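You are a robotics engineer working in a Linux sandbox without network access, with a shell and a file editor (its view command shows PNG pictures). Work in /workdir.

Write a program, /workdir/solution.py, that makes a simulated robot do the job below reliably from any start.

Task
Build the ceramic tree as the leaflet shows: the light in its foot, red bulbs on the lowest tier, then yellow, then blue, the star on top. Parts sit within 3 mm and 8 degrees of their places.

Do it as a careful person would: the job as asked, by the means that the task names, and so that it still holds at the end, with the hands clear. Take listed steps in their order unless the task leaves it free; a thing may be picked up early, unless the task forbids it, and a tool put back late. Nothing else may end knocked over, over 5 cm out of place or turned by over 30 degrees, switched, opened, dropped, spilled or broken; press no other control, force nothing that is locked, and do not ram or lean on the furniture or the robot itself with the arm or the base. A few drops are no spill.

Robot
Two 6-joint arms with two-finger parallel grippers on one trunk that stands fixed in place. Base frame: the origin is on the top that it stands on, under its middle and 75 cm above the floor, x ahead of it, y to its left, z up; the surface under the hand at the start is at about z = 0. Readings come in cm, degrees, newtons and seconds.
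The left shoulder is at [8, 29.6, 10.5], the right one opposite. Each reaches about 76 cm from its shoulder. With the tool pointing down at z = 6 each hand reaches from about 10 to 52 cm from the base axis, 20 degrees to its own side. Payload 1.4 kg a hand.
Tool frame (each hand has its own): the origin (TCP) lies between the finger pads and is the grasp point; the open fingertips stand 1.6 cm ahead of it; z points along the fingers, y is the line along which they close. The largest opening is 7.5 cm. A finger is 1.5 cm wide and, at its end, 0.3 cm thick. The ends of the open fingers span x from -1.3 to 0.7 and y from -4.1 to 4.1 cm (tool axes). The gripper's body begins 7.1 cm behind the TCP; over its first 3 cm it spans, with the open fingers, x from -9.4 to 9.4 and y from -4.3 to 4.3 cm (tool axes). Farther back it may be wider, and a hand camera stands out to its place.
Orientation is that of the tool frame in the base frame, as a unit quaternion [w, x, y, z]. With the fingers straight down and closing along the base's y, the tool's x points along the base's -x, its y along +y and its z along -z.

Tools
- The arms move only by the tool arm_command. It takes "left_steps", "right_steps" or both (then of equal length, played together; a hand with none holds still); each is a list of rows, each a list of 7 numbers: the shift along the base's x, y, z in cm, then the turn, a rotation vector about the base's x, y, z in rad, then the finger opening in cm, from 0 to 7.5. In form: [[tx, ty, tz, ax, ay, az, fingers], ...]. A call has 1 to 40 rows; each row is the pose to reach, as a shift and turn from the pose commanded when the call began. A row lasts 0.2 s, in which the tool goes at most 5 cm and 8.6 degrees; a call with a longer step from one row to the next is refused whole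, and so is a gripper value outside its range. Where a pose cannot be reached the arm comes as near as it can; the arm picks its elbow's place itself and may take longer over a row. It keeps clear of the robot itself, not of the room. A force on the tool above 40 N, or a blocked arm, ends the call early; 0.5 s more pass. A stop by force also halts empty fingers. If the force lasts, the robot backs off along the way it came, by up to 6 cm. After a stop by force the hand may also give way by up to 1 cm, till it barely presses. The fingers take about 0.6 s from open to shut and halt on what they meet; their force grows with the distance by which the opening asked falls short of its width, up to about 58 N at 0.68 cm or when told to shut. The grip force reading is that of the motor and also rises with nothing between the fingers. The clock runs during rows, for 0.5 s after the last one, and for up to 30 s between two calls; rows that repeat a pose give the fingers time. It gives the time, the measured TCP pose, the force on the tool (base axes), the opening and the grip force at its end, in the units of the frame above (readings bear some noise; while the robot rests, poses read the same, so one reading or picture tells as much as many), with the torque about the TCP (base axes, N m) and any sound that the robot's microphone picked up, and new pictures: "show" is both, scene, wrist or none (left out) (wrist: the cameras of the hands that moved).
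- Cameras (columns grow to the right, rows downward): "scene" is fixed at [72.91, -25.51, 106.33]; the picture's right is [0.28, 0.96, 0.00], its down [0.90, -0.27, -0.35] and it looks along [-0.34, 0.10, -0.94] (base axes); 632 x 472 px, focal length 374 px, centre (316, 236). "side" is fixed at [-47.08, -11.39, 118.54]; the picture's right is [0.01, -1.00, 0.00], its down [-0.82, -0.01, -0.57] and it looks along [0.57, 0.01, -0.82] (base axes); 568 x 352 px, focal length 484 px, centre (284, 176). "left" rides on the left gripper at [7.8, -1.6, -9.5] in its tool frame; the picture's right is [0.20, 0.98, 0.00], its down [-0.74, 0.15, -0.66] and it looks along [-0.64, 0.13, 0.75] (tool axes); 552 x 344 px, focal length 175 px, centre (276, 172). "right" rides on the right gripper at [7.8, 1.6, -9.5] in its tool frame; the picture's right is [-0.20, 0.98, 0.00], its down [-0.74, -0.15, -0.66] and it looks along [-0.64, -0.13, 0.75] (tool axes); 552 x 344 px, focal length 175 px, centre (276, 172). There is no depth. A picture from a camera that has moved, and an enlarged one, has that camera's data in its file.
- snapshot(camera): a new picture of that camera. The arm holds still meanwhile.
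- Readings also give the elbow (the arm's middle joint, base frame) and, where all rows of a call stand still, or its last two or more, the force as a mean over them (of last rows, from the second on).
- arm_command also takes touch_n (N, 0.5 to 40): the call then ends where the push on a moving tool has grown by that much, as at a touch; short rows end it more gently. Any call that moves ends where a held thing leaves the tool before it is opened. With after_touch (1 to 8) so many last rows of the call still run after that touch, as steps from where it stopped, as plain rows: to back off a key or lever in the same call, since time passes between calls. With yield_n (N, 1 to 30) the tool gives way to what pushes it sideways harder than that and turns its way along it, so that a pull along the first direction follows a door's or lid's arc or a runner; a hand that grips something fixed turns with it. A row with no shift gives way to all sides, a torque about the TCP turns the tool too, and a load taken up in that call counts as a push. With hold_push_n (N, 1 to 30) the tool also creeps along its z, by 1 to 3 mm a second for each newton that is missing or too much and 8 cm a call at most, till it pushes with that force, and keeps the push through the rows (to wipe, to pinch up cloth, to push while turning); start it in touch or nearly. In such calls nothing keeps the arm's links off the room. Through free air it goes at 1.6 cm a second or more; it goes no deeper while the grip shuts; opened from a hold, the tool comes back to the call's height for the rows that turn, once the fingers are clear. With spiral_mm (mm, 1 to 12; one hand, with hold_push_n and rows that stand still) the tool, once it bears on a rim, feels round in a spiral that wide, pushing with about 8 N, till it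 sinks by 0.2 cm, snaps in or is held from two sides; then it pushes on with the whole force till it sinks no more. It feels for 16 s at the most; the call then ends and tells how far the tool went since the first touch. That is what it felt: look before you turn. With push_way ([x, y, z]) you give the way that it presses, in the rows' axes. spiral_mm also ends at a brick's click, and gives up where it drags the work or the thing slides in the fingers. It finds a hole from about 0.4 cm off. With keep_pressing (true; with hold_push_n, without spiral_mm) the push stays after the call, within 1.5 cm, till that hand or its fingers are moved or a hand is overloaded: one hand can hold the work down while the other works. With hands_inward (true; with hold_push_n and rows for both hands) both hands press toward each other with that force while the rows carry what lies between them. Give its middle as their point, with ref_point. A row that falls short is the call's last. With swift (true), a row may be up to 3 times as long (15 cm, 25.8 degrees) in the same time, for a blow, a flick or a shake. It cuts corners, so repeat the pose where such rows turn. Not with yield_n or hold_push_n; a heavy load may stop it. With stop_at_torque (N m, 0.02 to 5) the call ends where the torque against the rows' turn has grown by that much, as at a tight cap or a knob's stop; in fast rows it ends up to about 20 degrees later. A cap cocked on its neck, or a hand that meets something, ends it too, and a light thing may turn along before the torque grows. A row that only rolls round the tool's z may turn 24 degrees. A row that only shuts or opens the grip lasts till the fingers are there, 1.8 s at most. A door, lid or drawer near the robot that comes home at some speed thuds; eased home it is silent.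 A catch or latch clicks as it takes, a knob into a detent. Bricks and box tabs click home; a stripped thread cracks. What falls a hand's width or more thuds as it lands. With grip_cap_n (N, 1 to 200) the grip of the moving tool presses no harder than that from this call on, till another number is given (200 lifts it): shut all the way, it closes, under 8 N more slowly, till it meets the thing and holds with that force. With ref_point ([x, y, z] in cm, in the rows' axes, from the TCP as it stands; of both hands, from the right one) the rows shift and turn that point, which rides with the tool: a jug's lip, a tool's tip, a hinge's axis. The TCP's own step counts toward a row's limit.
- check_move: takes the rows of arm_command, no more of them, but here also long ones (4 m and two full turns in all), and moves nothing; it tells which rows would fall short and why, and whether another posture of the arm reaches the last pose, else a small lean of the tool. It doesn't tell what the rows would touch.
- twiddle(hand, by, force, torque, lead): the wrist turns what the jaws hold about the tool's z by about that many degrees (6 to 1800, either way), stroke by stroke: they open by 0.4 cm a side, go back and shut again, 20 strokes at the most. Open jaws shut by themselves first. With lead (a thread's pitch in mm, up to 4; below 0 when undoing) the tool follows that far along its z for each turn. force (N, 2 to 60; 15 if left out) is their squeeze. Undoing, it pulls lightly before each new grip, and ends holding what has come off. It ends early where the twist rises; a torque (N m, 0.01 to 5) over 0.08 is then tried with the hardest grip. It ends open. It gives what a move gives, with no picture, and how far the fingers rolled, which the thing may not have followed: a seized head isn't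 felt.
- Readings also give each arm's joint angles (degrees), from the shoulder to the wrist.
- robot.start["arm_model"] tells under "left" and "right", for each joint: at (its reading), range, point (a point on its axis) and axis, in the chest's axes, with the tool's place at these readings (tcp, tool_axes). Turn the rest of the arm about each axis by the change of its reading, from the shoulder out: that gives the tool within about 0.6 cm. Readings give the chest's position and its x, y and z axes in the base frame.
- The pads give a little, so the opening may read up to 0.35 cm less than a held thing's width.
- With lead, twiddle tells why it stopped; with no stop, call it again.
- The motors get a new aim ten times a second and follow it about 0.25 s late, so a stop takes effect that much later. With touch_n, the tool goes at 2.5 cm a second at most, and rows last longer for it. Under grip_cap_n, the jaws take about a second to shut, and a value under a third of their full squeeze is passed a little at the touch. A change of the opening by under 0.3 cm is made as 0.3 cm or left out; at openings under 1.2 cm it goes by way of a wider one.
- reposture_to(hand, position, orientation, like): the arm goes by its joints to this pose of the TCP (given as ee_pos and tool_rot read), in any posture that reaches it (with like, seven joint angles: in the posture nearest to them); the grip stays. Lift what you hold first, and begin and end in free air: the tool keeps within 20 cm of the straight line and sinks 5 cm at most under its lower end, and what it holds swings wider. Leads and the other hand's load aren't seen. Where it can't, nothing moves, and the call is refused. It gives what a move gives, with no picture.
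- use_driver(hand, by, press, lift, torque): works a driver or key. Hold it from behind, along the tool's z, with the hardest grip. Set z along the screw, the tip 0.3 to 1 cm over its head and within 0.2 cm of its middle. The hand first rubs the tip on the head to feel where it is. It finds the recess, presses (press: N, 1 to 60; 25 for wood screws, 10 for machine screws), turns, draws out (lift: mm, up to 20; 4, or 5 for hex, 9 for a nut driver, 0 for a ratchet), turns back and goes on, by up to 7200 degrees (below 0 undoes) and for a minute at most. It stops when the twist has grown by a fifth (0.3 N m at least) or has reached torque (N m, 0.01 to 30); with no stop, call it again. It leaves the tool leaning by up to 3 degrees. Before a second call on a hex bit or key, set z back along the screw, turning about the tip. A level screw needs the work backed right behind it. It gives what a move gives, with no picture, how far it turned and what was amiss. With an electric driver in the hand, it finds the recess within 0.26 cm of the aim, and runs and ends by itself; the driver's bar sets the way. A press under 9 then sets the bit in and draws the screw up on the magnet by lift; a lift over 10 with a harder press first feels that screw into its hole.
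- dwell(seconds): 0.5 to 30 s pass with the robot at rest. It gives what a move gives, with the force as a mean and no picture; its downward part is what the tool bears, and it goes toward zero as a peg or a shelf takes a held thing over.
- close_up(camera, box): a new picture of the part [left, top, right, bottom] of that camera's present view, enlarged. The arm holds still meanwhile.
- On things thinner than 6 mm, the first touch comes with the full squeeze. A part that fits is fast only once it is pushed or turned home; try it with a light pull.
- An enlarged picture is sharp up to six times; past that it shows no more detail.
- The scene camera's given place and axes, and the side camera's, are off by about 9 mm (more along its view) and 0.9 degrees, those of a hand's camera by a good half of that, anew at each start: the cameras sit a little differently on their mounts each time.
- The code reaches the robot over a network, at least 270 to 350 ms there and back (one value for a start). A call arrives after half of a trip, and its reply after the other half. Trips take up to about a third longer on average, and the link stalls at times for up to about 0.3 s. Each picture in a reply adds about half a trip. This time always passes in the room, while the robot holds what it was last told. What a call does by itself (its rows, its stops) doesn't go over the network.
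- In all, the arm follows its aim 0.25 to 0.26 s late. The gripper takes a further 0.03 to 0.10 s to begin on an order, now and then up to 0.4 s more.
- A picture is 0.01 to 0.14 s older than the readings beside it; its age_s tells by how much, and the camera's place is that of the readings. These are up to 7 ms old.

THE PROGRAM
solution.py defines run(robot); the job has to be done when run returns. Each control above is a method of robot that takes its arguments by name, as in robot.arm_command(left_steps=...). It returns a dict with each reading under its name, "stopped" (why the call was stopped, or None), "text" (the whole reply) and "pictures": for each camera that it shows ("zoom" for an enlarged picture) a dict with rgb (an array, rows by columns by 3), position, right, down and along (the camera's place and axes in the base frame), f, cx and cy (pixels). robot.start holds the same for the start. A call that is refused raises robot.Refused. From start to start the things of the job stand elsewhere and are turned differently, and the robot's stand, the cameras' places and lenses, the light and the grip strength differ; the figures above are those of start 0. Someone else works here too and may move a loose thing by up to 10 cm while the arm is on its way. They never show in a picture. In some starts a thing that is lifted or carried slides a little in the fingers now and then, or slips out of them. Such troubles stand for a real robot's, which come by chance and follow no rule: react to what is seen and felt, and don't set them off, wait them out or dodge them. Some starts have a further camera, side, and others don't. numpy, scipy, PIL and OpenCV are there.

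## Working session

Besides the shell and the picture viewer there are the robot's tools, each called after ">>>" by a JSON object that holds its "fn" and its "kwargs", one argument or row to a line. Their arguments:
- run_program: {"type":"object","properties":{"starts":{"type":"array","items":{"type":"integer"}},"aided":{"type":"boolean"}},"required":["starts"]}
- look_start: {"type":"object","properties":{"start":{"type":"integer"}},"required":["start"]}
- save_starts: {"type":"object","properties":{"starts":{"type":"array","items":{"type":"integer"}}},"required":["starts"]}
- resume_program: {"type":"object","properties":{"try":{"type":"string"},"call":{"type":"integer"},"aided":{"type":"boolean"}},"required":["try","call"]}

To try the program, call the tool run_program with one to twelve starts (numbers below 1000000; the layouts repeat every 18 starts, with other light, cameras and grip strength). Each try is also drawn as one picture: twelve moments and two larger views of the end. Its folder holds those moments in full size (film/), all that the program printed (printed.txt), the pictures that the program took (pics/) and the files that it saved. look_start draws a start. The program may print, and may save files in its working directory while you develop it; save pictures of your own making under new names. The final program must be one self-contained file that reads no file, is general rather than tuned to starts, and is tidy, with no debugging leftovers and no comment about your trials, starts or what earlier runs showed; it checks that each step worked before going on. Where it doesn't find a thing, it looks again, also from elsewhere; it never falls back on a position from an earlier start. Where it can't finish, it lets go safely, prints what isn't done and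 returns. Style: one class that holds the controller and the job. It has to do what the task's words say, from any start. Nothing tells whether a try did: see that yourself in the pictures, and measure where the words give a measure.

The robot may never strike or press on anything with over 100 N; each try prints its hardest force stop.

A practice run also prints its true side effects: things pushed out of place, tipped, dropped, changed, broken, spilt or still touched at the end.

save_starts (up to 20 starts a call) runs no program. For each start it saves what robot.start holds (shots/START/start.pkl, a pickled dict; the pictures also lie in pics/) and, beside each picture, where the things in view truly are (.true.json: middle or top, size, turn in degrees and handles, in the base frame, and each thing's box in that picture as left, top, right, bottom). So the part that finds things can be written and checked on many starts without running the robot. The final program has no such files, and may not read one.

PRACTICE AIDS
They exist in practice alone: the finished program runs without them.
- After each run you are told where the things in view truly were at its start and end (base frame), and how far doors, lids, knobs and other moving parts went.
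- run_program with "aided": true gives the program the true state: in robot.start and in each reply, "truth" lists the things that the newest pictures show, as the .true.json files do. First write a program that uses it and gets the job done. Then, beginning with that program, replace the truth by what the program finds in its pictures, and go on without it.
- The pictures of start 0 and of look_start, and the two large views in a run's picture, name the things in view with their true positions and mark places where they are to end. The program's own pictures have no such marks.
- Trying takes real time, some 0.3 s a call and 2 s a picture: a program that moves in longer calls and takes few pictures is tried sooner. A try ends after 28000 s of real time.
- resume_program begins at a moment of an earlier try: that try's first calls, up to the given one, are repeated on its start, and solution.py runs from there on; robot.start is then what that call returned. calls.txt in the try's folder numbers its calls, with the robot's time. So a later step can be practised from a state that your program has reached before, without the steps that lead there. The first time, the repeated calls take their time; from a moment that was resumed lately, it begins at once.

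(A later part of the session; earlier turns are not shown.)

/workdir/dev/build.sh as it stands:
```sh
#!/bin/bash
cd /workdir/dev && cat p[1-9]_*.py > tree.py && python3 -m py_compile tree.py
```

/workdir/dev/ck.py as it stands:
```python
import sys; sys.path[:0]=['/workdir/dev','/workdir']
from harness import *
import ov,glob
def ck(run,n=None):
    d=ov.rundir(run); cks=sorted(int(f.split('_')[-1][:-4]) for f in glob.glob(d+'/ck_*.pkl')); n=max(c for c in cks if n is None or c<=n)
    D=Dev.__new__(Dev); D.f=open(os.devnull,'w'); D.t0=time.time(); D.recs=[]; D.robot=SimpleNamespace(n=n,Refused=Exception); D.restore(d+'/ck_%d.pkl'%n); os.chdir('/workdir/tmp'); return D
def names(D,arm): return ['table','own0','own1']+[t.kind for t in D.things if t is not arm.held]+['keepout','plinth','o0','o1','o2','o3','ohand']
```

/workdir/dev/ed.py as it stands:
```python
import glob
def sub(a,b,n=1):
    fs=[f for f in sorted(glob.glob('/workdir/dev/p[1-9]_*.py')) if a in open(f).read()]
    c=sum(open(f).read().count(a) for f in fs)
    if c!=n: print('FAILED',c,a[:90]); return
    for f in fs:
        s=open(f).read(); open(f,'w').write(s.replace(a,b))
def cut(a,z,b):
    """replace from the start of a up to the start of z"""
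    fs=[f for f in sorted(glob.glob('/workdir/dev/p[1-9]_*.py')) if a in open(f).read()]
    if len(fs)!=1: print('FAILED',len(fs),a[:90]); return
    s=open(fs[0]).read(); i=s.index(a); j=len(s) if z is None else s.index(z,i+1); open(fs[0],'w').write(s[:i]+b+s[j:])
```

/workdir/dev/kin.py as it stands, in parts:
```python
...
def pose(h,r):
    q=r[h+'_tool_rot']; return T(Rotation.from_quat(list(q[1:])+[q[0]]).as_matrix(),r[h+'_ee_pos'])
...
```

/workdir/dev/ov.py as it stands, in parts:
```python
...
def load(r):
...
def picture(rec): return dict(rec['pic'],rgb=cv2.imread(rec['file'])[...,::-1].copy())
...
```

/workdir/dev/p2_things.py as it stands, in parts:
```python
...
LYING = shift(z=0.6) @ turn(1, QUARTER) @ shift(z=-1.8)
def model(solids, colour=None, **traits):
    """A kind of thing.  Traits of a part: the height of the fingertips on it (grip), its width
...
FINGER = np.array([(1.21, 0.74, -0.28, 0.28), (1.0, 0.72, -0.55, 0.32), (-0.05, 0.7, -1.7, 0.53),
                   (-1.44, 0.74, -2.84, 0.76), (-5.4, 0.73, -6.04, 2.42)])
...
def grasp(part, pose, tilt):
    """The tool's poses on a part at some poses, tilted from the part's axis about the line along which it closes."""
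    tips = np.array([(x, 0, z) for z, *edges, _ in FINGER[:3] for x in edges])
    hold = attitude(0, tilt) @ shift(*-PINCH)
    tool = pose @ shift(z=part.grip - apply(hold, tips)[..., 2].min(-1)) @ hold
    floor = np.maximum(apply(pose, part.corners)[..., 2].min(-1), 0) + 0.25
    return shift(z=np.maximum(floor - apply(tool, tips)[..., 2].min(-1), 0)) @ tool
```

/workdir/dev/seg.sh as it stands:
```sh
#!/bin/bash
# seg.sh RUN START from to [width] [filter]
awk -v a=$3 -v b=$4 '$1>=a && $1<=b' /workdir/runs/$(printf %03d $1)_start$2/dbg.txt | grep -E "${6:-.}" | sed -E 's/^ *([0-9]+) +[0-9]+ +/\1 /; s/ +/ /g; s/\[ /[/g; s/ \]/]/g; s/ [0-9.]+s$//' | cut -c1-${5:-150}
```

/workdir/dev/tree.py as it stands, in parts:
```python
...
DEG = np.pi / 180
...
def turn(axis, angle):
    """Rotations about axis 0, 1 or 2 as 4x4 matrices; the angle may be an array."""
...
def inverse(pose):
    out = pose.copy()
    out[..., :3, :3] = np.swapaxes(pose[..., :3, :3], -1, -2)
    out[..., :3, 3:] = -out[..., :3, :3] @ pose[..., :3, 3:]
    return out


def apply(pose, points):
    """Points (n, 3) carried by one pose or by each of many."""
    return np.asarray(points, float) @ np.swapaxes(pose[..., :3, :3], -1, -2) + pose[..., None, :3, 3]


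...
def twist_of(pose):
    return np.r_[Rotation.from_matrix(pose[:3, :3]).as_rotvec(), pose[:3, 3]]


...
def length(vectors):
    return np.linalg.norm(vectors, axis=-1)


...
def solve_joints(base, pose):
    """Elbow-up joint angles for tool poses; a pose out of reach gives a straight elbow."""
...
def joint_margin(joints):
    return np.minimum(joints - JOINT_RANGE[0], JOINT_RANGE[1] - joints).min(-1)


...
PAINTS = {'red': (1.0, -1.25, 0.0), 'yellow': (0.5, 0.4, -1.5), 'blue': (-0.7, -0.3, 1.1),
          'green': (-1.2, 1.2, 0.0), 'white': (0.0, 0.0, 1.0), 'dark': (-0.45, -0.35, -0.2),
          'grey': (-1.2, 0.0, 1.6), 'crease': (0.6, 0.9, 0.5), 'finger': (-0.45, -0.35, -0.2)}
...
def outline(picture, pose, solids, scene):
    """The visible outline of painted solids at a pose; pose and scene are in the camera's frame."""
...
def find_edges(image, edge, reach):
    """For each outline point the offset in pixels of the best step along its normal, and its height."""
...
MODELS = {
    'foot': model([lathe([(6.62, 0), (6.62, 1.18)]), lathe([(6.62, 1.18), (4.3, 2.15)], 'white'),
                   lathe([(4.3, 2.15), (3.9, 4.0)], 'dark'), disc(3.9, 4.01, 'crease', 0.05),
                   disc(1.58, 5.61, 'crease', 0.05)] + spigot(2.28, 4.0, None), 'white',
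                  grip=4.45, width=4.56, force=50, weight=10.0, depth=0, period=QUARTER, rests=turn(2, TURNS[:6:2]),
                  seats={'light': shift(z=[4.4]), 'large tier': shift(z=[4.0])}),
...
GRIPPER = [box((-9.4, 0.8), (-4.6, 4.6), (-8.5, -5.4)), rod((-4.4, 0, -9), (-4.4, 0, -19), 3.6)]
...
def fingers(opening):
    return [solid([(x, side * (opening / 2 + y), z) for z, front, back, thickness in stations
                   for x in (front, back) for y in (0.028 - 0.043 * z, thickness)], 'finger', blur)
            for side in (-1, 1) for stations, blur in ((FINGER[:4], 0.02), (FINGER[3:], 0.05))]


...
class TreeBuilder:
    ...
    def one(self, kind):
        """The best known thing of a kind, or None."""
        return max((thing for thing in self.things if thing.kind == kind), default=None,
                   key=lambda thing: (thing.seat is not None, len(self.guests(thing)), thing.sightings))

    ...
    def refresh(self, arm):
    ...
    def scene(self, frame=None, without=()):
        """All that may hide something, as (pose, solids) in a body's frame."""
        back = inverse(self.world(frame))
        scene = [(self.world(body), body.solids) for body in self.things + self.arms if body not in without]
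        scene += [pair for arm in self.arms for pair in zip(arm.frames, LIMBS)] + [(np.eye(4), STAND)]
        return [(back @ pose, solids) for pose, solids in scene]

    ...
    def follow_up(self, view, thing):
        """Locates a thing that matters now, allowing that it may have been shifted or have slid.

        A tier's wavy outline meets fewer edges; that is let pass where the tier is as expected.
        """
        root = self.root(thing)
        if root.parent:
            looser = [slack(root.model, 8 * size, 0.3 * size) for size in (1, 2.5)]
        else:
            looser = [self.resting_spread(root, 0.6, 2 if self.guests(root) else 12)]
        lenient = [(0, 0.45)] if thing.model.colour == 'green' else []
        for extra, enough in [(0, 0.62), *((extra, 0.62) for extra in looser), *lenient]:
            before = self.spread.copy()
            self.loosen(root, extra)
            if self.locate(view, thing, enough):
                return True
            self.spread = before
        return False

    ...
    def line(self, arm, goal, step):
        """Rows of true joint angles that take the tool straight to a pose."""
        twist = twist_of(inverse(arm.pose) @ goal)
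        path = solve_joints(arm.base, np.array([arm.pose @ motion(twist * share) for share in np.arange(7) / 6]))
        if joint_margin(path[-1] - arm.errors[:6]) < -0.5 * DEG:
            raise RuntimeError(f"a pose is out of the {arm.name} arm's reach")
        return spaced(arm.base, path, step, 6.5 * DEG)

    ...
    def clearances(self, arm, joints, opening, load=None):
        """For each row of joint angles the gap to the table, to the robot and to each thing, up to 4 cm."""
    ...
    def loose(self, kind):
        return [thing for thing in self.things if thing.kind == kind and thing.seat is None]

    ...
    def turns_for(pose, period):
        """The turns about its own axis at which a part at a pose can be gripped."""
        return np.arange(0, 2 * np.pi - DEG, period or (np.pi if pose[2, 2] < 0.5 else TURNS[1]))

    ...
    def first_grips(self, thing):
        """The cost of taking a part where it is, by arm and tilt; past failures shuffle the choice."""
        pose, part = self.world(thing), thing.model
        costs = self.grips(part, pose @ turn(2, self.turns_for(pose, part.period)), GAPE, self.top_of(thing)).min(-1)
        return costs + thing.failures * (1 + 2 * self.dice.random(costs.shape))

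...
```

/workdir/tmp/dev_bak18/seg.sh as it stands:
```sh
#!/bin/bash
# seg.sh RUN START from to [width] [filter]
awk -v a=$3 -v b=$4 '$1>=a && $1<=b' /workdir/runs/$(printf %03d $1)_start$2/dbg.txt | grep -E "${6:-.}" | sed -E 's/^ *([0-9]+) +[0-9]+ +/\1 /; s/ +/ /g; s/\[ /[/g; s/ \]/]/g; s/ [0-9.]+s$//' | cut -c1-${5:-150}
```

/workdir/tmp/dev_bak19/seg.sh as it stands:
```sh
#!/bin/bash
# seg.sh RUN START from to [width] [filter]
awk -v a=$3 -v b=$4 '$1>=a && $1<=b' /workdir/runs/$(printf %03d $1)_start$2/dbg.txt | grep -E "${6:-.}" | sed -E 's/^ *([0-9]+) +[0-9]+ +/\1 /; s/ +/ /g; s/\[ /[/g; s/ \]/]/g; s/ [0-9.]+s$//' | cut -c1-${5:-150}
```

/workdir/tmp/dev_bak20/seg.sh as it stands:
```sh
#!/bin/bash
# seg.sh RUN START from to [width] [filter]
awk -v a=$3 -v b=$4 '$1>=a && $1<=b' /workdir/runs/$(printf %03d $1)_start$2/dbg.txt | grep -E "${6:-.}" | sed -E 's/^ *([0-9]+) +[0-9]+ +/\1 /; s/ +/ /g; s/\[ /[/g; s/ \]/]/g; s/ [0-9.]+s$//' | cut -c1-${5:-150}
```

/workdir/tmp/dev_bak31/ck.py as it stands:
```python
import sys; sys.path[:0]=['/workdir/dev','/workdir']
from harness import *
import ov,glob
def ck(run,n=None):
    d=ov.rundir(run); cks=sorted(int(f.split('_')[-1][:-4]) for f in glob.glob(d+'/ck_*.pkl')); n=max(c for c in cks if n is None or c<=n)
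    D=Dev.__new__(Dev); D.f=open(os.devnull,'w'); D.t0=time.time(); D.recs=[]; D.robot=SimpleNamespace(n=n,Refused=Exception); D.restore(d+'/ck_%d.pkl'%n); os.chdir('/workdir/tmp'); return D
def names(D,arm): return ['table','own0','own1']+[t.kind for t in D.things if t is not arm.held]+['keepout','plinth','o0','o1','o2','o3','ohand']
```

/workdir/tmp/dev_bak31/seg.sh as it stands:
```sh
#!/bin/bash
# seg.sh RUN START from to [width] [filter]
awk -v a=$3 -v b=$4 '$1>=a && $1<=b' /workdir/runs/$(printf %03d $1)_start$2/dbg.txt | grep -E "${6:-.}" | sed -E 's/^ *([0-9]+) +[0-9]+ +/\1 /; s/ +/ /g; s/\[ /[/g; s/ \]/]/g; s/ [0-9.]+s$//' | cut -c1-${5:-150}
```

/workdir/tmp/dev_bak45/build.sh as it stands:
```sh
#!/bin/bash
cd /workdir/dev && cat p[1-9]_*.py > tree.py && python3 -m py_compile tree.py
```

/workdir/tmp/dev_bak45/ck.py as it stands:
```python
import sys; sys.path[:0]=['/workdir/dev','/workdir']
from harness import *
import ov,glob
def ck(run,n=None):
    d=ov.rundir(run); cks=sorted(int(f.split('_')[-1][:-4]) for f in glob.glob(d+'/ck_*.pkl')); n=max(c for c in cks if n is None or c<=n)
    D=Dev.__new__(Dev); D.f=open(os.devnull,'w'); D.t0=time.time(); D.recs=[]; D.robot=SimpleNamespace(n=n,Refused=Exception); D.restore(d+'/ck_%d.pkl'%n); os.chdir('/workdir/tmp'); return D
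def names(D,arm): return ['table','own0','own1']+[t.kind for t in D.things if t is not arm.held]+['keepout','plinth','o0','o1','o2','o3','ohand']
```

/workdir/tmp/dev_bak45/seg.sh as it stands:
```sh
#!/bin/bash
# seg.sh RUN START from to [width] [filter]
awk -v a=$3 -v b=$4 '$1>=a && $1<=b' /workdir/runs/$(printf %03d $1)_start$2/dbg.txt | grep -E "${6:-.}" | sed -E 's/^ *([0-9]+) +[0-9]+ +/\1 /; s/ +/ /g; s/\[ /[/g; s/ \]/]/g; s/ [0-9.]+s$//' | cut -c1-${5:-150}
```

```bash
cd /workdir; sed -n '220,379p' dev/p1_geom.py; cat dev/replay.py | head -60; cat dev/lost.py | head -40
```

```text
# ---------------------------------------------------------------- outlines in pictures

# Weights on red, green and blue that make a paint brighter than what lies around it.
PAINTS = {'red': (1.0, -1.25, 0.0), 'yellow': (0.5, 0.4, -1.5), 'blue': (-0.7, -0.3, 1.1),
          'green': (-1.2, 1.2, 0.0), 'white': (0.0, 0.0, 1.0), 'dark': (-0.45, -0.35, -0.2),
          'grey': (-1.2, 0.0, 1.6), 'crease': (0.6, 0.9, 0.5), 'finger': (-0.45, -0.35, -0.2)}
# Pixels by which a glossy paint's edge shows inside its true outline.
SHEEN = {'red': 0.5, 'yellow': 0.5, 'blue': 0.35, 'dark': 0.35, 'white': -0.1}


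def project(picture, points):
    """Pixels of points given in the camera's frame."""
    return picture['f'] * points[..., :2] / np.maximum(points[..., 2:], 1e-3) + (picture['cx'], picture['cy'])


def unproject(picture, pixels):
    flat = (np.asarray(pixels, float) - (picture['cx'], picture['cy'])) / picture['f']
    return np.concatenate([flat, np.ones_like(flat[..., :1])], -1)


def in_frame(picture, pixels, border=0.0):
    size = np.array(picture['rgb'].shape[1::-1])
    return ((pixels > border) & (pixels < size - border)).all(-1)


def sample(image, pixels):
    """Bilinear look-up at an (n, m, 2) array of pixels."""
    return cv2.remap(image, (pixels - 0.5).astype(np.float32), None, cv2.INTER_LINEAR,
                     borderMode=cv2.BORDER_REPLICATE)


def outline(picture, pose, solids, scene):
    """The visible outline of painted solids at a pose; pose and scene are in the camera's frame."""
    rows = []
    for number, piece in enumerate(solids):
        corners = apply(pose, piece.corners)
        if piece.paint is None or corners[:, 2].min() < 1:
            continue
        pixels = project(picture, corners)
        first = cv2.convexHull(pixels.astype(np.float32), returnPoints=False)[:, 0]
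        second = np.roll(first, -1)
        sides = pixels[second] - pixels[first]
        run = np.r_[0, np.cumsum(length(sides))]
        count = int(np.clip(run[-1] / 5, 8, 70))
        along = (np.arange(count) + 0.5) * run[-1] / count
        k = np.searchsorted(run, along) - 1
        share = (along - run[k]) / (run[k + 1] - run[k])
        point = piece.corners[first[k]] + share[:, None] * (piece.corners[second[k]] - piece.corners[first[k]])
        normal = sides[k, ::-1] * (1, -1) / length(sides[k])[:, None]
        lever = point[:, :2] if piece.axis is None else np.tile(piece.axis, (count, 1))
        rows.append(np.c_[point, normal, np.full(count, number), lever])
    rows = np.vstack(rows) if rows else np.empty((0, 8))
    paint = np.array([piece.paint for piece in solids], object)[rows[:, 5].astype(int)]
    points = apply(pose, rows[:, :3])
    pixels = project(picture, points)
    beside = pixels + rows[:, 3:5] * np.maximum(1.0, 0.06 * picture['f'] / points[:, 2:])
    depth, behind = cast(np.zeros(3), unproject(picture, beside), scene + [(pose, solids)])
    free = depth - length(points) > np.where(behind == 'finger', 1.0, -0.25)
    keep = in_frame(picture, pixels, 3) & free & ((behind != paint) | (paint == 'crease'))
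    unsigned = (paint == 'crease') | ((paint == 'white') & np.equal(behind, None))
    rows, paint = rows[keep], paint[keep]
    return SimpleNamespace(points=rows[:, :3], normals=rows[:, 3:5], levers=rows[:, 6:], pixels=pixels[keep],
                           paint=paint, scale=picture['f'] / points[keep, 2], unsigned=unsigned[keep],
                           blur=np.array([piece.blur for piece in solids])[rows[:, 5].astype(int)],
                           weights=np.array([PAINTS[p] for p in paint]).reshape(-1, 3))


def find_edges(image, edge, reach):
    """For each outline point the offset in pixels of the best step along its normal, and its height."""
    steps = np.arange(-np.ceil(reach.max()) - 2, np.ceil(reach.max()) + 2.1, 0.5)
    along = edge.normals[:, ::-1] * (1, -1)
    places = edge.pixels[:, None] + edge.normals[:, None] * steps[:, None]
    colours = sum(sample(image, places + side * along[:, None]) for side in (-1, 0, 1)) / 3
    profile = np.einsum('nkc,nc->nk', colours, edge.weights)
    fall = profile[:, :-4] - profile[:, 4:]
    fall[edge.unsigned] = abs(fall[edge.unsigned])
    steps = steps[2:-2]
    peak = (fall[:, 1:-1] >= fall[:, :-2]) & (fall[:, 1:-1] >= fall[:, 2:])
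    best = (np.sqrt(np.maximum(fall[:, 1:-1], 0)) * peak
            * np.exp(-0.7 * (steps[1:-1] / reach[:, None]) ** 2)).argmax(1) + 1
    before, height, after = (fall[np.arange(len(best)), best + k] for k in (-1, 0, 1))
    fine = np.clip(0.5 * (before - after) / np.minimum(before - 2 * height + after, -1e-6), -0.5, 0.5)
    return steps[best] + 0.5 * fine + [SHEEN.get(paint, 0) for paint in edge.paint], height


def edge_rates(picture, pose, edge, directions=None):
    """Pixels by which each outline point moves along its normal per unit twist of the body."""
    directions = edge.normals if directions is None else np.tile(directions, (len(edge.points), 1))
    points = apply(pose, edge.points)
    pull = np.c_[directions, -(directions * points[:, :2]).sum(1) / points[:, 2]] * edge.scale[:, None]
    pull = pull @ pose[:3, :3]
    spin = edge.levers[:, 0] * pull[:, 1] - edge.levers[:, 1] * pull[:, 0]
    return np.c_[np.cross(edge.points, pull)[:, :2], spin, pull]


def sweep_outline(picture, pose, spread, solids, scene, planes):
    """Tries poses on a grid within the spread (a covariance); gives the best and its score.

    planes keeps the smoothed colour planes of the picture from one call to the next.
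    """
    edge = outline(picture, pose, solids, scene)
    if len(edge.points) < 10:
        return pose, 0.0
    values, vectors = np.linalg.eigh(spread)
    root = vectors * np.sqrt(np.maximum(values, 0))
    flow = np.stack([edge_rates(picture, pose, edge, way) @ root for way in np.eye(2)], 1)
    values, vectors = np.linalg.eigh(np.einsum('nia,nib->ab', flow, flow) / len(flow))
    root, flow, sigma = root @ vectors, flow @ vectors, np.sqrt(np.maximum(values, 1e-9))
    finest = 1.4 ** np.round(np.log(max(1.0, 0.13 * edge.scale.mean())) / np.log(1.4))
    centre, limits = np.zeros(6), np.where(sigma > 0.1 * sigma[-1], 3.6 * sigma, 0)
    while True:
        step = finest
        while np.prod(2 * np.floor(limits / step) + 1) > 5000:
            step *= 1.4
        counts = (limits / step).astype(int)
        grid = centre + (np.indices(2 * counts + 1).reshape(6, -1).T - counts) * step / sigma
        grid = grid[(grid ** 2).sum(1) < max(14, centre @ centre + 1)]
        total, count = np.zeros(len(grid)), 6.0
        for paint in set(edge.paint):
            if (paint, step) not in planes:
                plane = picture['rgb'].astype(np.float32) @ np.float32(PAINTS[paint])
                planes[paint, step] = cv2.GaussianBlur(plane, (0, 0), 0.6 * step)
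            some = np.flatnonzero(edge.paint == paint)
            some = some[::1 + len(some) // 60]
            places = edge.pixels[some, None] + np.swapaxes(flow[some] @ grid.T, 1, 2)
            inner, outer = (sample(planes[paint, step], places + side * step * edge.normals[some, None])
                            for side in (-1.4, 1.4))
            total += np.tanh(np.where(edge.unsigned[some, None], abs(inner - outer), inner - outer) / 50).sum(0)
            count += len(some)
        score = total / count - 0.01 * (grid ** 2).sum(1)
        centre, limits = grid[score.argmax()], np.minimum(limits, 1.2 * step)
        if step == finest:
            return pose @ motion(root @ centre), score.max()


def fit_outline(picture, pose, expected, spread, solids, scene):
    """Refines a pose on the picture's edges, held by a prior (expected pose, covariance).

    Gives the pose, the picture's information matrix on it, the share of the outline that
    met an edge and the number of outline points; None where too little of it is in view.
    """
    image = cv2.GaussianBlur(picture['rgb'].astype(np.float32), (0, 0), 0.6)
    for width in (0.3, 0.18, 0.1, 0.06):
        edge = outline(picture, pose, solids, scene)
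        if len(edge.points) < 10:
            return None
        noise = np.hypot(0.35, edge.blur * edge.scale)
        reach = 1.0 + np.hypot(width, 2 * edge.blur) * edge.scale
        offsets, height = find_edges(image, edge, reach)
        rates, start = edge_rates(picture, pose, edge), twist_of(inverse(expected) @ pose)
        step = np.zeros(6)
        for tolerance in (reach / 2, reach / 4 + noise, 1.5 * noise, 1.5 * noise):
            weight = np.clip(height / 20, 0, 1) / noise ** 2 / (1 + ((offsets - rates @ step) / tolerance) ** 2) ** 2
            information = 0.25 * (rates.T * weight) @ rates
            pull = 0.25 * (rates.T * weight) @ (offsets + rates @ start)
            step = spread @ np.linalg.solve(np.eye(6) + information @ spread, pull) - start
        pose = pose @ motion(step)
    met = (abs(offsets - rates @ step) < 2.5 * noise) & (height > 10)
    return SimpleNamespace(pose=pose, information=information, count=len(met),
                           share=np.average(met, weights=np.where(edge.unsigned, 0.4, 1.0)))
"""replay.py RUN:START [first last] : runs the present estimator over a recorded try"""
import sys; sys.path[:0]=['/workdir/dev','/workdir']
from harness import *
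import harness,ov,re,glob
class Rep(Dev):
    def __init__(s,run,first=0,log=None):
        s.dir=ov.rundir(run); s.R=ov.load(run); s.f=log or open(os.devnull,'w'); s.t0=time.time(); s.recs=[]; s.robot=SimpleNamespace(n=0); s.samples=[]; s.keep=False
        cks=sorted(int(f.split('_')[-1][:-4]) for f in glob.glob(s.dir+'/ck_*.pkl')); s.first=min(c for c in cks if c>=first)
        s.restore(s.dir+'/ck_%d.pkl'%s.first)
        for t in s.things:
            if t.kind=='tip' and '015' in s.dir: s.loosen(t,spread_of(0,12,0,0))
        for b in s.arms+s.cameras+s.things:
            d=dict(b.__dict__); b.__dict__.clear(); b.identity=object(); b.__dict__.update({k:v for k,v in d.items() if k!='identity'})
    def settle(s,view,body,sights,pose):
        r=super().settle(view,body,sights,pose)
        if r and s.keep and hasattr(body,'kind'): view.hits.append((body,sights))
        return r
    def play(s,last=1e9,out=print):
        thing=arm=host=None; line=''; state='pick'; s.rows=[]
        for l in open(s.dir+'/dbg.txt'):
            w=l.split()
            if len(w)<3 or not w[0].isdigit(): continue
            n=int(w[0]); s.robot.n=n
            if n<s.first or n>last or (n==s.first and w[2]!='PLAN'): continue
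            if w[2]=='PLAN':
                out(line[:250]); m=re.search(r'PLAN (.*?) \[(.*?)\] (\w+) tilt (\S+).*-> (.*?) (\d|None) ',l); arm=s.arms[m[3]=='right']; p=np.array(m[2].split(),float)
                line='%d %s %s t%s:'%(n,m[1][:6],m[3][0],m[4]); host=s.one(m[5]); num=int(m[6]) if m[6]!='None' else None
                if arm.held is None: thing=min(s.loose(m[1]),key=lambda t:length(t.pose[:3,3]-p)); state='pick'
            elif w[2]=='pic':
                rec=s.R[n]; cam=[c for c in s.cameras if c.name==rec['cam']][0]
                for a,(rd,_,wd) in zip(s.arms,rec['arms']):
                    a.width=wd; a.solids=fingers(max(wd,0))+GRIPPER; s.track(a,tool_pose(a.mount,rd))
                view=SimpleNamespace(camera=cam,picture=ov.picture(rec),planes={},fits=[],n=n,hits=[])
                tg=[thing] if thing in s.things else []
                if state=='held' and host and rec['fits'] and rec['fits'][0][0]==host.kind: tg=[host,thing]
                s.study(view,tg); s.recs.append(dict(rec,fits=view.fits))
                if s.keep: s.sample(view)
            elif w[2]=='grip':
                arm.width=float(w[4])
                if -.5<arm.width-thing.model.width<.3: s.take_over(arm,thing); state='held'; p0=inverse(arm.camera.pose)@thing.pose
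            elif w[2]=='release' and arm.held:
                arm.held=None; seat=s.nearest(thing,host,num); s.hand_over(thing,host,seat); state='free'
            elif w[2]=='REL':
                if w[3]!='released': seat=s.nearest(thing,host,num)
                off=s.world(thing)[:3,3]-(s.world(host)@seat)[:3,3]; ray=s.world(thing)[:3,3]-s.world(arm.camera)[:3,3]; ray/=length(ray); h=ray[:2]/length(ray[:2])
                off=np.array([off[:2]@h,off[0]*-h[1]+off[1]*h[0],off[2]])
                if w[3]=='aligned':
                    p1=inverse(arm.camera.pose)@thing.pose
                    if 'drift' not in line: line+=' drift %.2f'%(length(p1[:3,3])-length(p0[:3,3]))
                if w[3]=='down': line+=' D(%.2f %.2f %.2f)'%tuple(off); down=off
                if w[3]=='released':
                    line+=' r(%.2f %.2f %.2f)'%tuple(off); s.pin(thing,seat); thing.seat=num; s.rows.append((thing.kind,down,off))
        out(line[:250])
    def nearest(s,thing,host,num):
        rel=s.relation(host,thing)[0]; seats=host.model.seats[thing.kind]; seat=seats[length(seats[:,:3,3]-rel[:3,3]).argmin()]
        y=yaw_of(rel); p=thing.model.period
        return seat@turn(2,np.round(y/QUARTER)*QUARTER if p==QUARTER else y)
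    if not hasattr(TreeBuilder,'take_over'):
        def take_over(s,arm,thing):
            pose=s.relation(arm,thing)[0]; pose[1,3]-=apply(pose,[Z*thing.model.grip])[0,1]
"""lost.py RUN : the pictures just before each loss of sight"""
import sys,glob
for d in sorted(glob.glob('/workdir/runs/%03d_start*'%int(sys.argv[1]))):
    L=open(d+'/dbg.txt').read().split('\n'); c=0; plan=''
    for i,l in enumerate(L):
        if ' PLAN ' in l: plan=' '.join(l.split()[3:])
        if 'MISHAP' in l and ('sight' in l or 'not see' in l or 'not where' in l or 'not stayed' in l) and c<3:
            c+=1; p=[x for x in L[max(0,i-6):i] if ' pic ' in x][-1:]
            print(d.split('start')[1],plan[:75],'::',*[x.split()[0]+' '+' '.join(x.split()[3:9]) for x in p])
```

```bash
cd /workdir; export OMP_NUM_THREADS=1; sed -n 1,60p dev/ov.py | head -50; cat > dev/fitview.py <<'E'
"""fitview.py RUN:START kind n... : outline points of a recorded fit, met (green) and not met (red)"""
import sys; sys.path[:0]=['/workdir/dev','/workdir']
from ck import *
import cv2
run,kind=sys.argv[1:3]; R=ov.load(run); tiles=[]
for n in map(int,sys.argv[3:]):
    rec=R[n]; pic=ov.picture(rec); D=ck(run,n)
    f=[f for f in rec['fits'] if kind in f[0]]; f=sorted(f,key=lambda f:f[9] not in('left','right'))[0]; pose=f[2]; M=MODELS[f[0]]
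    back=inverse(rec['eye']); scene=[(back@W,MODELS[k].solids) for k,W in rec['state'] if not(k==f[0] and length((back@W)[:3,3]-pose[:3,3])<2.5)]
    for a,(rd,er,w) in zip(D.arms,rec['arms']):
        a.reading,a.errors=rd,er; D.refresh(a); scene.append((back@a.pose,fingers(max(w,0))+GRIPPER))
    solids=M.solids; edge=outline(pic,pose,solids,scene); image=cv2.GaussianBlur(pic['rgb'].astype(np.float32),(0,0),0.6)
    noise=np.hypot(0.35,edge.blur*edge.scale); reach=1+np.hypot(.06,2*edge.blur)*edge.scale; off,h=find_edges(image,edge,reach)
    met=(abs(off)<2.5*noise)&(h>10); print(n,f[0],'share %.2f'%f[4],'now %.2f'%met.mean(),len(met),'weak',(h<=10).sum(),'scale %.0f'%edge.scale.mean(),'shift',twist_of(inverse(f[8])@pose)*(57,57,57,1,1,1))
    c=edge.pixels.mean(0); half=max(np.ptp(edge.pixels,axis=0).max()*.75,30); k=250/half
    A=np.array([[k,0,250-k*(c[0]-.5)],[0,k,250-k*(c[1]-.5)]]); T=cv2.warpAffine(pic['rgb'],A,(500,500),flags=cv2.INTER_CUBIC); T=np.uint8(255*(T/255.)**.6)
    for p,nn,o,m,hh in zip(edge.pixels,edge.normals,off,met,h):
        q=(p-c)*k+250; cv2.circle(T,tuple(int(v) for v in q),2,(0,255,0) if m else (255,0,0) if hh>10 else (255,255,0),-1); cv2.line(T,tuple(int(v) for v in q),tuple(int(v) for v in q+nn*o*k),(255,255,255),1)
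    tiles.append(T)
cv2.imwrite('/workdir/tmp/m.png',np.hstack(tiles)[...,::-1])
E
python3 dev/fitview.py 45:99 blue 440 466 514
```

```text
"""overlay: ov.py run cols width n..."""
import sys; sys.path.insert(0,'/workdir/dev'); sys.path.insert(0,'/workdir')
from tree import *
import pickle,glob,json,os
from mont import mont
def rundir(r):
    r,_,s=str(r).partition(':'); return glob.glob('/workdir/runs/%03d_start%s'%(int(r),s or '*'))[0]
def load(r):
    d=rundir(r); R=pickle.load(open(d+'/recs.pkl','rb')); files=sorted(glob.glob(d+'/pics/*.png'),key=lambda f:(int(os.path.basename(f).split('_')[0]),f))
    files=[f for f in files if not os.path.basename(f).startswith('000')]
    k=len(files)-1
    for rec in R[::-1]:
        j=k
        while j>=0:
            m=json.load(open(files[j][:-3]+'json')) if os.path.exists(files[j][:-3]+'json') else None
            if m is None or (abs(m['f']-rec['pic']['f'])<0.6 and abs(m['cx']-rec['pic']['cx'])<0.6 and np.allclose(m['position'],rec['pic']['position'],atol=0.011)): break
            j-=1
        if j>=0: rec['file']=files[j]; k=j-1
    return {rec['n']:rec for rec in R}
def picture(rec): return dict(rec['pic'],rgb=cv2.imread(rec['file'])[...,::-1].copy())
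def draw(rec,S=2,plain=False):
    p=picture(rec); im=cv2.resize(p['rgb'][...,::-1],None,fx=S,fy=S,interpolation=cv2.INTER_CUBIC)
    for kind,slot,pose,ok,share,*_ in ([] if plain else rec['fits']):
        solids=MODELS[kind].solids if kind!='hand' else fingers(rec['arms'][rec['cam']=='right'][2])+GRIPPER
        for u in outline(p,pose,solids,[]).pixels: cv2.circle(im,tuple(int(v) for v in (u*S-.5)*16),16,(255,255,0) if ok else (255,0,255),-1,cv2.LINE_AA,4)
    cv2.putText(im,str(rec['n']),(4,26),0,1,(255,255,255),2); return im
if __name__=='__main__':
    R=load(sys.argv[1]); mont([draw(R[abs(int(n))],plain=int(n)<0) for n in sys.argv[4:]],'/workdir/tmp/m.png',int(sys.argv[2]),int(sys.argv[3]))
440 blue bulb share 0.56 now 0.56 16 weak 7 scale 30 shift [ 0.24 -0.3   0.    0.01  0.    0.02]
466 blue bulb share 0.53 now 0.53 17 weak 8 scale 28 shift [ 0.17 -0.11  0.   -0.   -0.    0.  ]
514 blue bulb share 0.50 now 0.50 14 weak 7 scale 34 shift [-0.1  -0.58  0.    0.01  0.    0.02]
```

View /workdir/tmp/m.png

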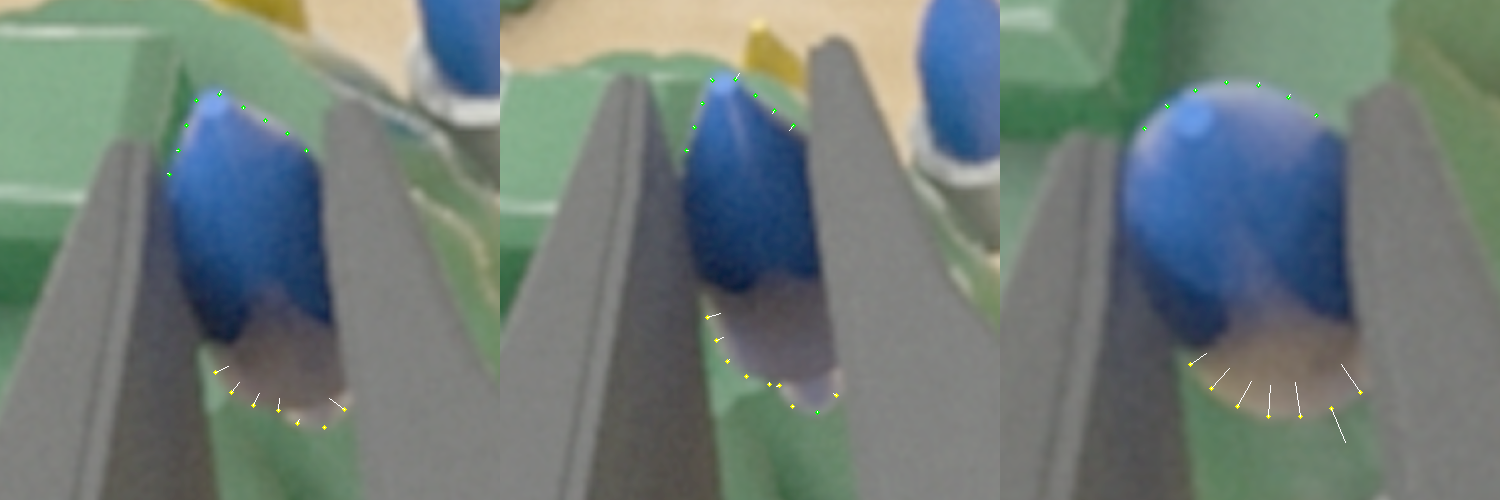

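```bash
cd /workdir/dev; export OMP_NUM_THREADS=1; python3 - <<'E'
from ed import *
sub("""    rows, paint = rows[keep], paint[keep]
    return""","""    # Blue glaze mirrors the table; before a tier it shows best by not being green.
    mirroring = np.outer((paint == 'blue') & (behind == 'green'), PAINTS['green'])[keep]
    rows, paint = rows[keep], paint[keep]
    return""")
sub("""weights=np.array([PAINTS[p] for p in paint]).reshape(-1, 3))""","""weights=np.array([PAINTS[p] for p in paint]).reshape(-1, 3) - mirroring / 2)""")
sub("""        A tier's wavy outline meets fewer edges; that is let pass where the tier is as expected.
""","""        A tier's wavy outline meets fewer edges, and so does a part between the fingers; that is let pass
        where the thing is as expected.
""")
sub("""lenient = [(0, 0.45)] if thing.model.colour == 'green' else []""","""lenient = [(0, 0.45)] if thing.model.colour == 'green' or thing.parent in self.arms else []""")
E
cd ..; bash dev/build.sh; python3 dev/fitview.py 45:99 blue 440 466 514; cat > tmp/t1.py <<'E'
import sys; sys.path[:0]=['/workdir/dev']
from ck import *
D=ck('45:99',544)
b=D.loose('blue bulb')[0]; print(b.pose, b.failures, D.one('leaflet').pose[:3,3])
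print(D.first_grips(b).round(0))
for arm in D.arms:
  nm=names(D,arm)
  for t in (-90,-75,-60,75,90):
    for tn in D.turns_for(b.pose,0):
        P=grasp(b.model,b.pose@turn(2,tn),t*DEG); j=solve_joints(arm.base,P)
        if P[2,2]>0: continue
        c=D.clearances(arm,j[None],2.8)[:,0]; print(arm.name,t,(j/DEG).round(0),'%.0f'%(joint_margin(j)/DEG),[(n,round(x,1)) for n,x in zip(nm,c) if x<.3])
E
python3 tmp/t1.py; grep -n "^def grasp" -A16 dev/p2_things.py
```

```text
440 blue bulb share 0.56 now 0.69 16 weak 5 scale 30 shift [ 0.24 -0.3   0.    0.01  0.    0.02]
466 blue bulb share 0.53 now 0.94 17 weak 1 scale 28 shift [ 0.17 -0.11  0.   -0.   -0.    0.  ]
514 blue bulb share 0.50 now 0.50 14 weak 7 scale 34 shift [-0.1  -0.58  0.    0.01  0.    0.02]
[[-0.01  0.83  0.56 38.79]
 [ 0.01  0.56 -0.83 11.98]
 [-1.    0.   -0.02  0.59]
 [ 0.    0.    0.    1.  ]] 0 [54.21 -8.61  0.03]
[[inf inf inf inf inf inf inf inf inf inf inf inf inf inf inf inf inf inf inf inf inf inf inf inf inf]
 [inf inf inf inf inf inf inf inf inf inf inf inf inf inf inf inf inf inf inf inf inf inf inf inf inf]]
left -90 [ -28.   25.   99.   57.   -0. -152.] -34 [('table', np.float64(0.3)), ('leaflet', np.float64(-0.9))]
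left -75 [ -31.   37.   79.   79.   -6. -156.] -38 [('table', np.float64(0.3)), ('leaflet', np.float64(-2.5))]
left -60 [ -33.   53.   55.  102.  -11. -160.] -42 [('leaflet', np.float64(-2.6))]
left 75 [-35.  59.  46.  90.  -5.  20.] -2 [('table', np.float64(0.3)), ('leaflet', np.float64(-2.7))]
left 90 [-32.  41.  74.  66.   0.  23.] 22 [('table', np.float64(0.3)), ('leaflet', np.float64(-2.3))]
right -90 [ 53.  74.  14.  92.  -1. -71.] -13 [('table', np.float64(-0.5)), ('leaflet', np.float64(-1.0)), ('blue bulb', np.float64(0.1))]
right -75 [ 48.  73.  14.  90. -16. -75.] -13 [('table', np.float64(-0.1)), ('leaflet', np.float64(-1.7)), ('blue bulb', np.float64(-0.1))]
right -60 [ 44.  73.  14.  88. -31. -79.] -13 [('table', np.float64(0.3)), ('leaflet', np.float64(-2.5))]
right 75 [ 40.  68.  28.  82. -16.  96.] 1 [('table', np.float64(0.3)), ('leaflet', np.float64(-2.7))]
right 90 [ 45.  74.  14.  93.  -1. 100.] -13 [('table', np.float64(0.0)), ('leaflet', np.float64(-1.7)), ('blue bulb', np.float64(0.0))]
260:def grasp(part, pose, tilt):
261-    """The tool's poses on a part at some poses, tilted from the part's axis about the line along which it closes."""
262-    tips = np.array([(x, 0, z) for z, *edges, _ in FINGER[:3] for x in edges])
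263-    hold = attitude(0, tilt) @ shift(*-PINCH)
264-    tool = pose @ shift(z=part.grip - apply(hold, tips)[..., 2].min(-1)) @ hold
265-    floor = np.maximum(apply(pose, part.corners)[..., 2].min(-1), 0) + 0.25
266-    return shift(z=np.maximum(floor - apply(tool, tips)[..., 2].min(-1), 0)) @ tool
```

```bash
cd /workdir; export OMP_NUM_THREADS=1; sed -n 192,202p dev/p2_things.py; sed -n 214,219p dev/p2_things.py; cat > tmp/t1.py <<'E'
import sys; sys.path[:0]=['/workdir/dev']
from ck import *
M=MODELS['blue bulb']
poly=np.array([(e[0],0,z) for z,*e,_ in FINGER[:4]]+[(e[1],0,z) for z,*e,_ in FINGER[:4]][::-1])
for t in TILTS:
  for tn in (0,np.pi):
    pose=LYING@turn(2,tn); P=grasp(M,pose,t)
    if P[2,2]>0.1: continue
    Q=apply(inverse(pose)@P,poly)[:,[0,2]].astype(np.float32)
    zs=np.arange(0,3.7,.05); d=np.array([cv2.pointPolygonTest(Q,(0.,float(z)),True) for z in zs])
    ins=zs[d>0]; m=(zs>1.1)&(zs<2.3)
    print('%4.0f'%(t/DEG),'axis covered',ins[[0,-1]] if len(ins) else None,'depth on barrel %.2f'%d[m].max())
E
python3 tmp/t1.py; grep -h "PLAN.*bulb \[.* 0\.[5-7]\] .*tilt -\?[0-8]" runs/0{19,27,33,45}_*/dbg.txt | grep -v "tilt 99" | awk '{for(i=1;i<=NF;i++) if($i=="tilt") print $(i+1)}' | sort -n | uniq -c | tr '\n' ';'
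```

```text
STEPS = [(guest, host) for host in MODELS for guest in MODELS[host].seats]
KIT = ['foot'] + [guest for guest, host in STEPS for _ in MODELS[host].seats[guest]]


# ---------------------------------------------------------------- the robot's shape

# A finger by stations along it: z, x of its front and back edge, thickness.
FINGER = np.array([(1.21, 0.74, -0.28, 0.28), (1.0, 0.72, -0.55, 0.32), (-0.05, 0.7, -1.7, 0.53),
                   (-1.44, 0.74, -2.84, 0.76), (-5.4, 0.73, -6.04, 2.42)])
PINCH = np.array([0.15, 0.0, 0.8])
GRIPPER = [box((-9.4, 0.8), (-4.6, 4.6), (-8.5, -5.4)), rod((-4.4, 0, -9), (-4.4, 0, -19), 3.6)]
def fingers(opening):
    return [solid([(x, side * (opening / 2 + y), z) for z, front, back, thickness in stations
                   for x in (front, back) for y in (0.028 - 0.043 * z, thickness)], 'finger', blur)
            for side in (-1, 1) for stations, blur in ((FINGER[:4], 0.02), (FINGER[3:], 0.05))]


 -90 axis covered [2.65 3.65] depth on barrel -0.25
 -82 axis covered [2.7  3.65] depth on barrel -0.30
 -75 axis covered [2.65 3.65] depth on barrel -0.28
 -68 axis covered [2.6 3.5] depth on barrel -0.19
 -60 axis covered [2.5  3.25] depth on barrel -0.12
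 -52 axis covered [2.35 3.  ] depth on barrel -0.05
 -45 axis covered [2.15 2.75] depth on barrel 0.10
 -38 axis covered [2.   2.65] depth on barrel 0.22
 -30 axis covered [1.95 2.65] depth on barrel 0.23
 -22 axis covered [1.9  2.75] depth on barrel 0.25
 -15 axis covered [1.8 3. ] depth on barrel 0.26
  -7 axis covered [1.75 3.65] depth on barrel 0.29
   0 axis covered [2.6  3.65] depth on barrel -0.23
   0 axis covered [1.65 3.65] depth on barrel 0.33
   7 axis covered [2.8  3.65] depth on barrel -0.34
  15 axis covered [2.95 3.65] depth on barrel -0.36
  22 axis covered [3.   3.65] depth on barrel -0.31
  30 axis covered [2.85 3.65] depth on barrel -0.19
  38 axis covered [2.3  3.65] depth on barrel -0.01
  45 axis covered [2.15 3.65] depth on barrel 0.10
  52 axis covered [2.   3.65] depth on barrel 0.17
  60 axis covered [1.9  3.65] depth on barrel 0.18
  68 axis covered [1.75 3.6 ] depth on barrel 0.20
  75 axis covered [1.7 3.3] depth on barrel 0.24
  82 axis covered [1.7  3.15] depth on barrel 0.30
  90 axis covered [1.65 3.05] depth on barrel 0.35
      3 -82;      6 -75;      6 -68;      1 -60;      1 -52;      1 -45;      1 -7;      1 15;      6 22;      2 30;      3 38;      1 45;      1 52;      5 60;      3 68;      3 82;
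```

```bash
cd /workdir; bash dev/seg.sh 45 104 346 362 200 | grep -v " pic " | head -40; echo; bash dev/seg.sh 45 107 280 290 200 | grep -v " pic " | head -20
```

```text
347 slide [0.09 0.06 -2.77] miss [-0.03 0.05 -0.05] F [1. -0. 0.] w 2.76
349 alight [-0.02 0.01 -2.76] miss [-0.04 -0.02 0.14] F [-0. -0. 1.] w 2.76
351 grip -> 1.09 16.9
352 slide [0. 0. 5.5] miss [0.05 -0. -0.48] F [-0. 0. -1.] w 1.09
354 TEXT right hand out of reach, approached as far as the arm can: row 4 (row 4: joint 4 at its end (1 is at the shoulder); short by 2.4 cm and 2.0 degrees)
354 MISHAP advance RuntimeError the right arm falls short
354 PLAN blue bulb [46.4 -29.6 8.1] right tilt 99 cost 4.2 -> small tier 3 [40.5 -25.6 13.1]
355 TEXT right hand out of reach, approached as far as the arm can: row 5 (row 5: joint 4 at its end (1 is at the shoulder); short by 2.7 cm and 4.0 degrees)
355 MISHAP advance RuntimeError the right arm falls short
355 PLAN blue bulb [48. -29.9 14.7] right tilt 99 cost 13.3 -> board None [27.6 -7. 0.7]
356 TEXT right hand out of reach, approached as far as the arm can: row 5 (row 5: joint 4 at its end (1 is at the shoulder); short by 2.6 cm and 3.0 degrees)
356 MISHAP advance RuntimeError the right arm falls short
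356 PLAN blue bulb [48.2 -29.9 21.2] right tilt 99 cost 13.4 -> board None [27.6 -7. 0.7]
357 TEXT right hand out of reach, approached as far as the arm can: row 4 (row 4: joint 4 at its end (1 is at the shoulder); short by 2.7 cm and 3.0 degrees)
357 MISHAP advance RuntimeError the right arm falls short
357 PLAN blue bulb [47.6 -29.6 25.2] right tilt 99 cost 13.4 -> board None [32.7 -12.4 0.7]
358 TEXT right hand out of reach, approached as far as the arm can: row 4 (row 4: joint 4 at its end (1 is at the shoulder); short by 2.8 cm and 3.0 degrees)
358 MISHAP advance RuntimeError the right arm falls short
358 PLAN blue bulb [46.5 -29.3 28.9] right tilt 99 cost 13.4 -> board None [27.6 -7. 0.7]
359 route right [26.7 -7. 9.] [58. -12. 131. 25. 30. 34.] miss [-0.3 0.09 0.28]
360 SWAY 0.31 deg 0.06 cm
361 alight [0.35 0.05 -3.71] miss [-0.07 0.08 0.14] F [1. -0. 0.] w 1.09

280 grip -> 1.08 21.6
281 slide [0. 0. 6.] miss [0.14 -0.07 -0.41] F [-0. -1. -1.] w 1.08
284 TEXT right hand out of reach, approached as far as the arm can: row 10 (row 10: joint 4 at its end (1 is at the shoulder); short by 2.7 cm and 6.0 degrees)
284 MISHAP advance RuntimeError the right arm falls short
284 PLAN yellow bulb [41.1 -23.3 18.6] right tilt 99 cost 3.7 -> medium tier 3 [43.2 -26.4 9.1]
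285 route right [43.1 -26.7 16.2] [-7. 23. 74. 85. -14. 84.] miss [-0.15 0.05 0.39]
287 alight [0.12 -0.04 -3.1] miss [-0.12 -0.04 -0.37] F [2. 1. -0.] w 1.08
289 alight [0.09 0.06 0.38] miss [0.02 0.05 -0.01] F [2. -0. 1.] w 1.08
290 REL aligned [0.01 0.06 1.53] tilt [0.36 -0.01] yaw 0.0 sd [0.04 0.04 0.12] host [39.15 -22.22 8.43] ht 0.1
```

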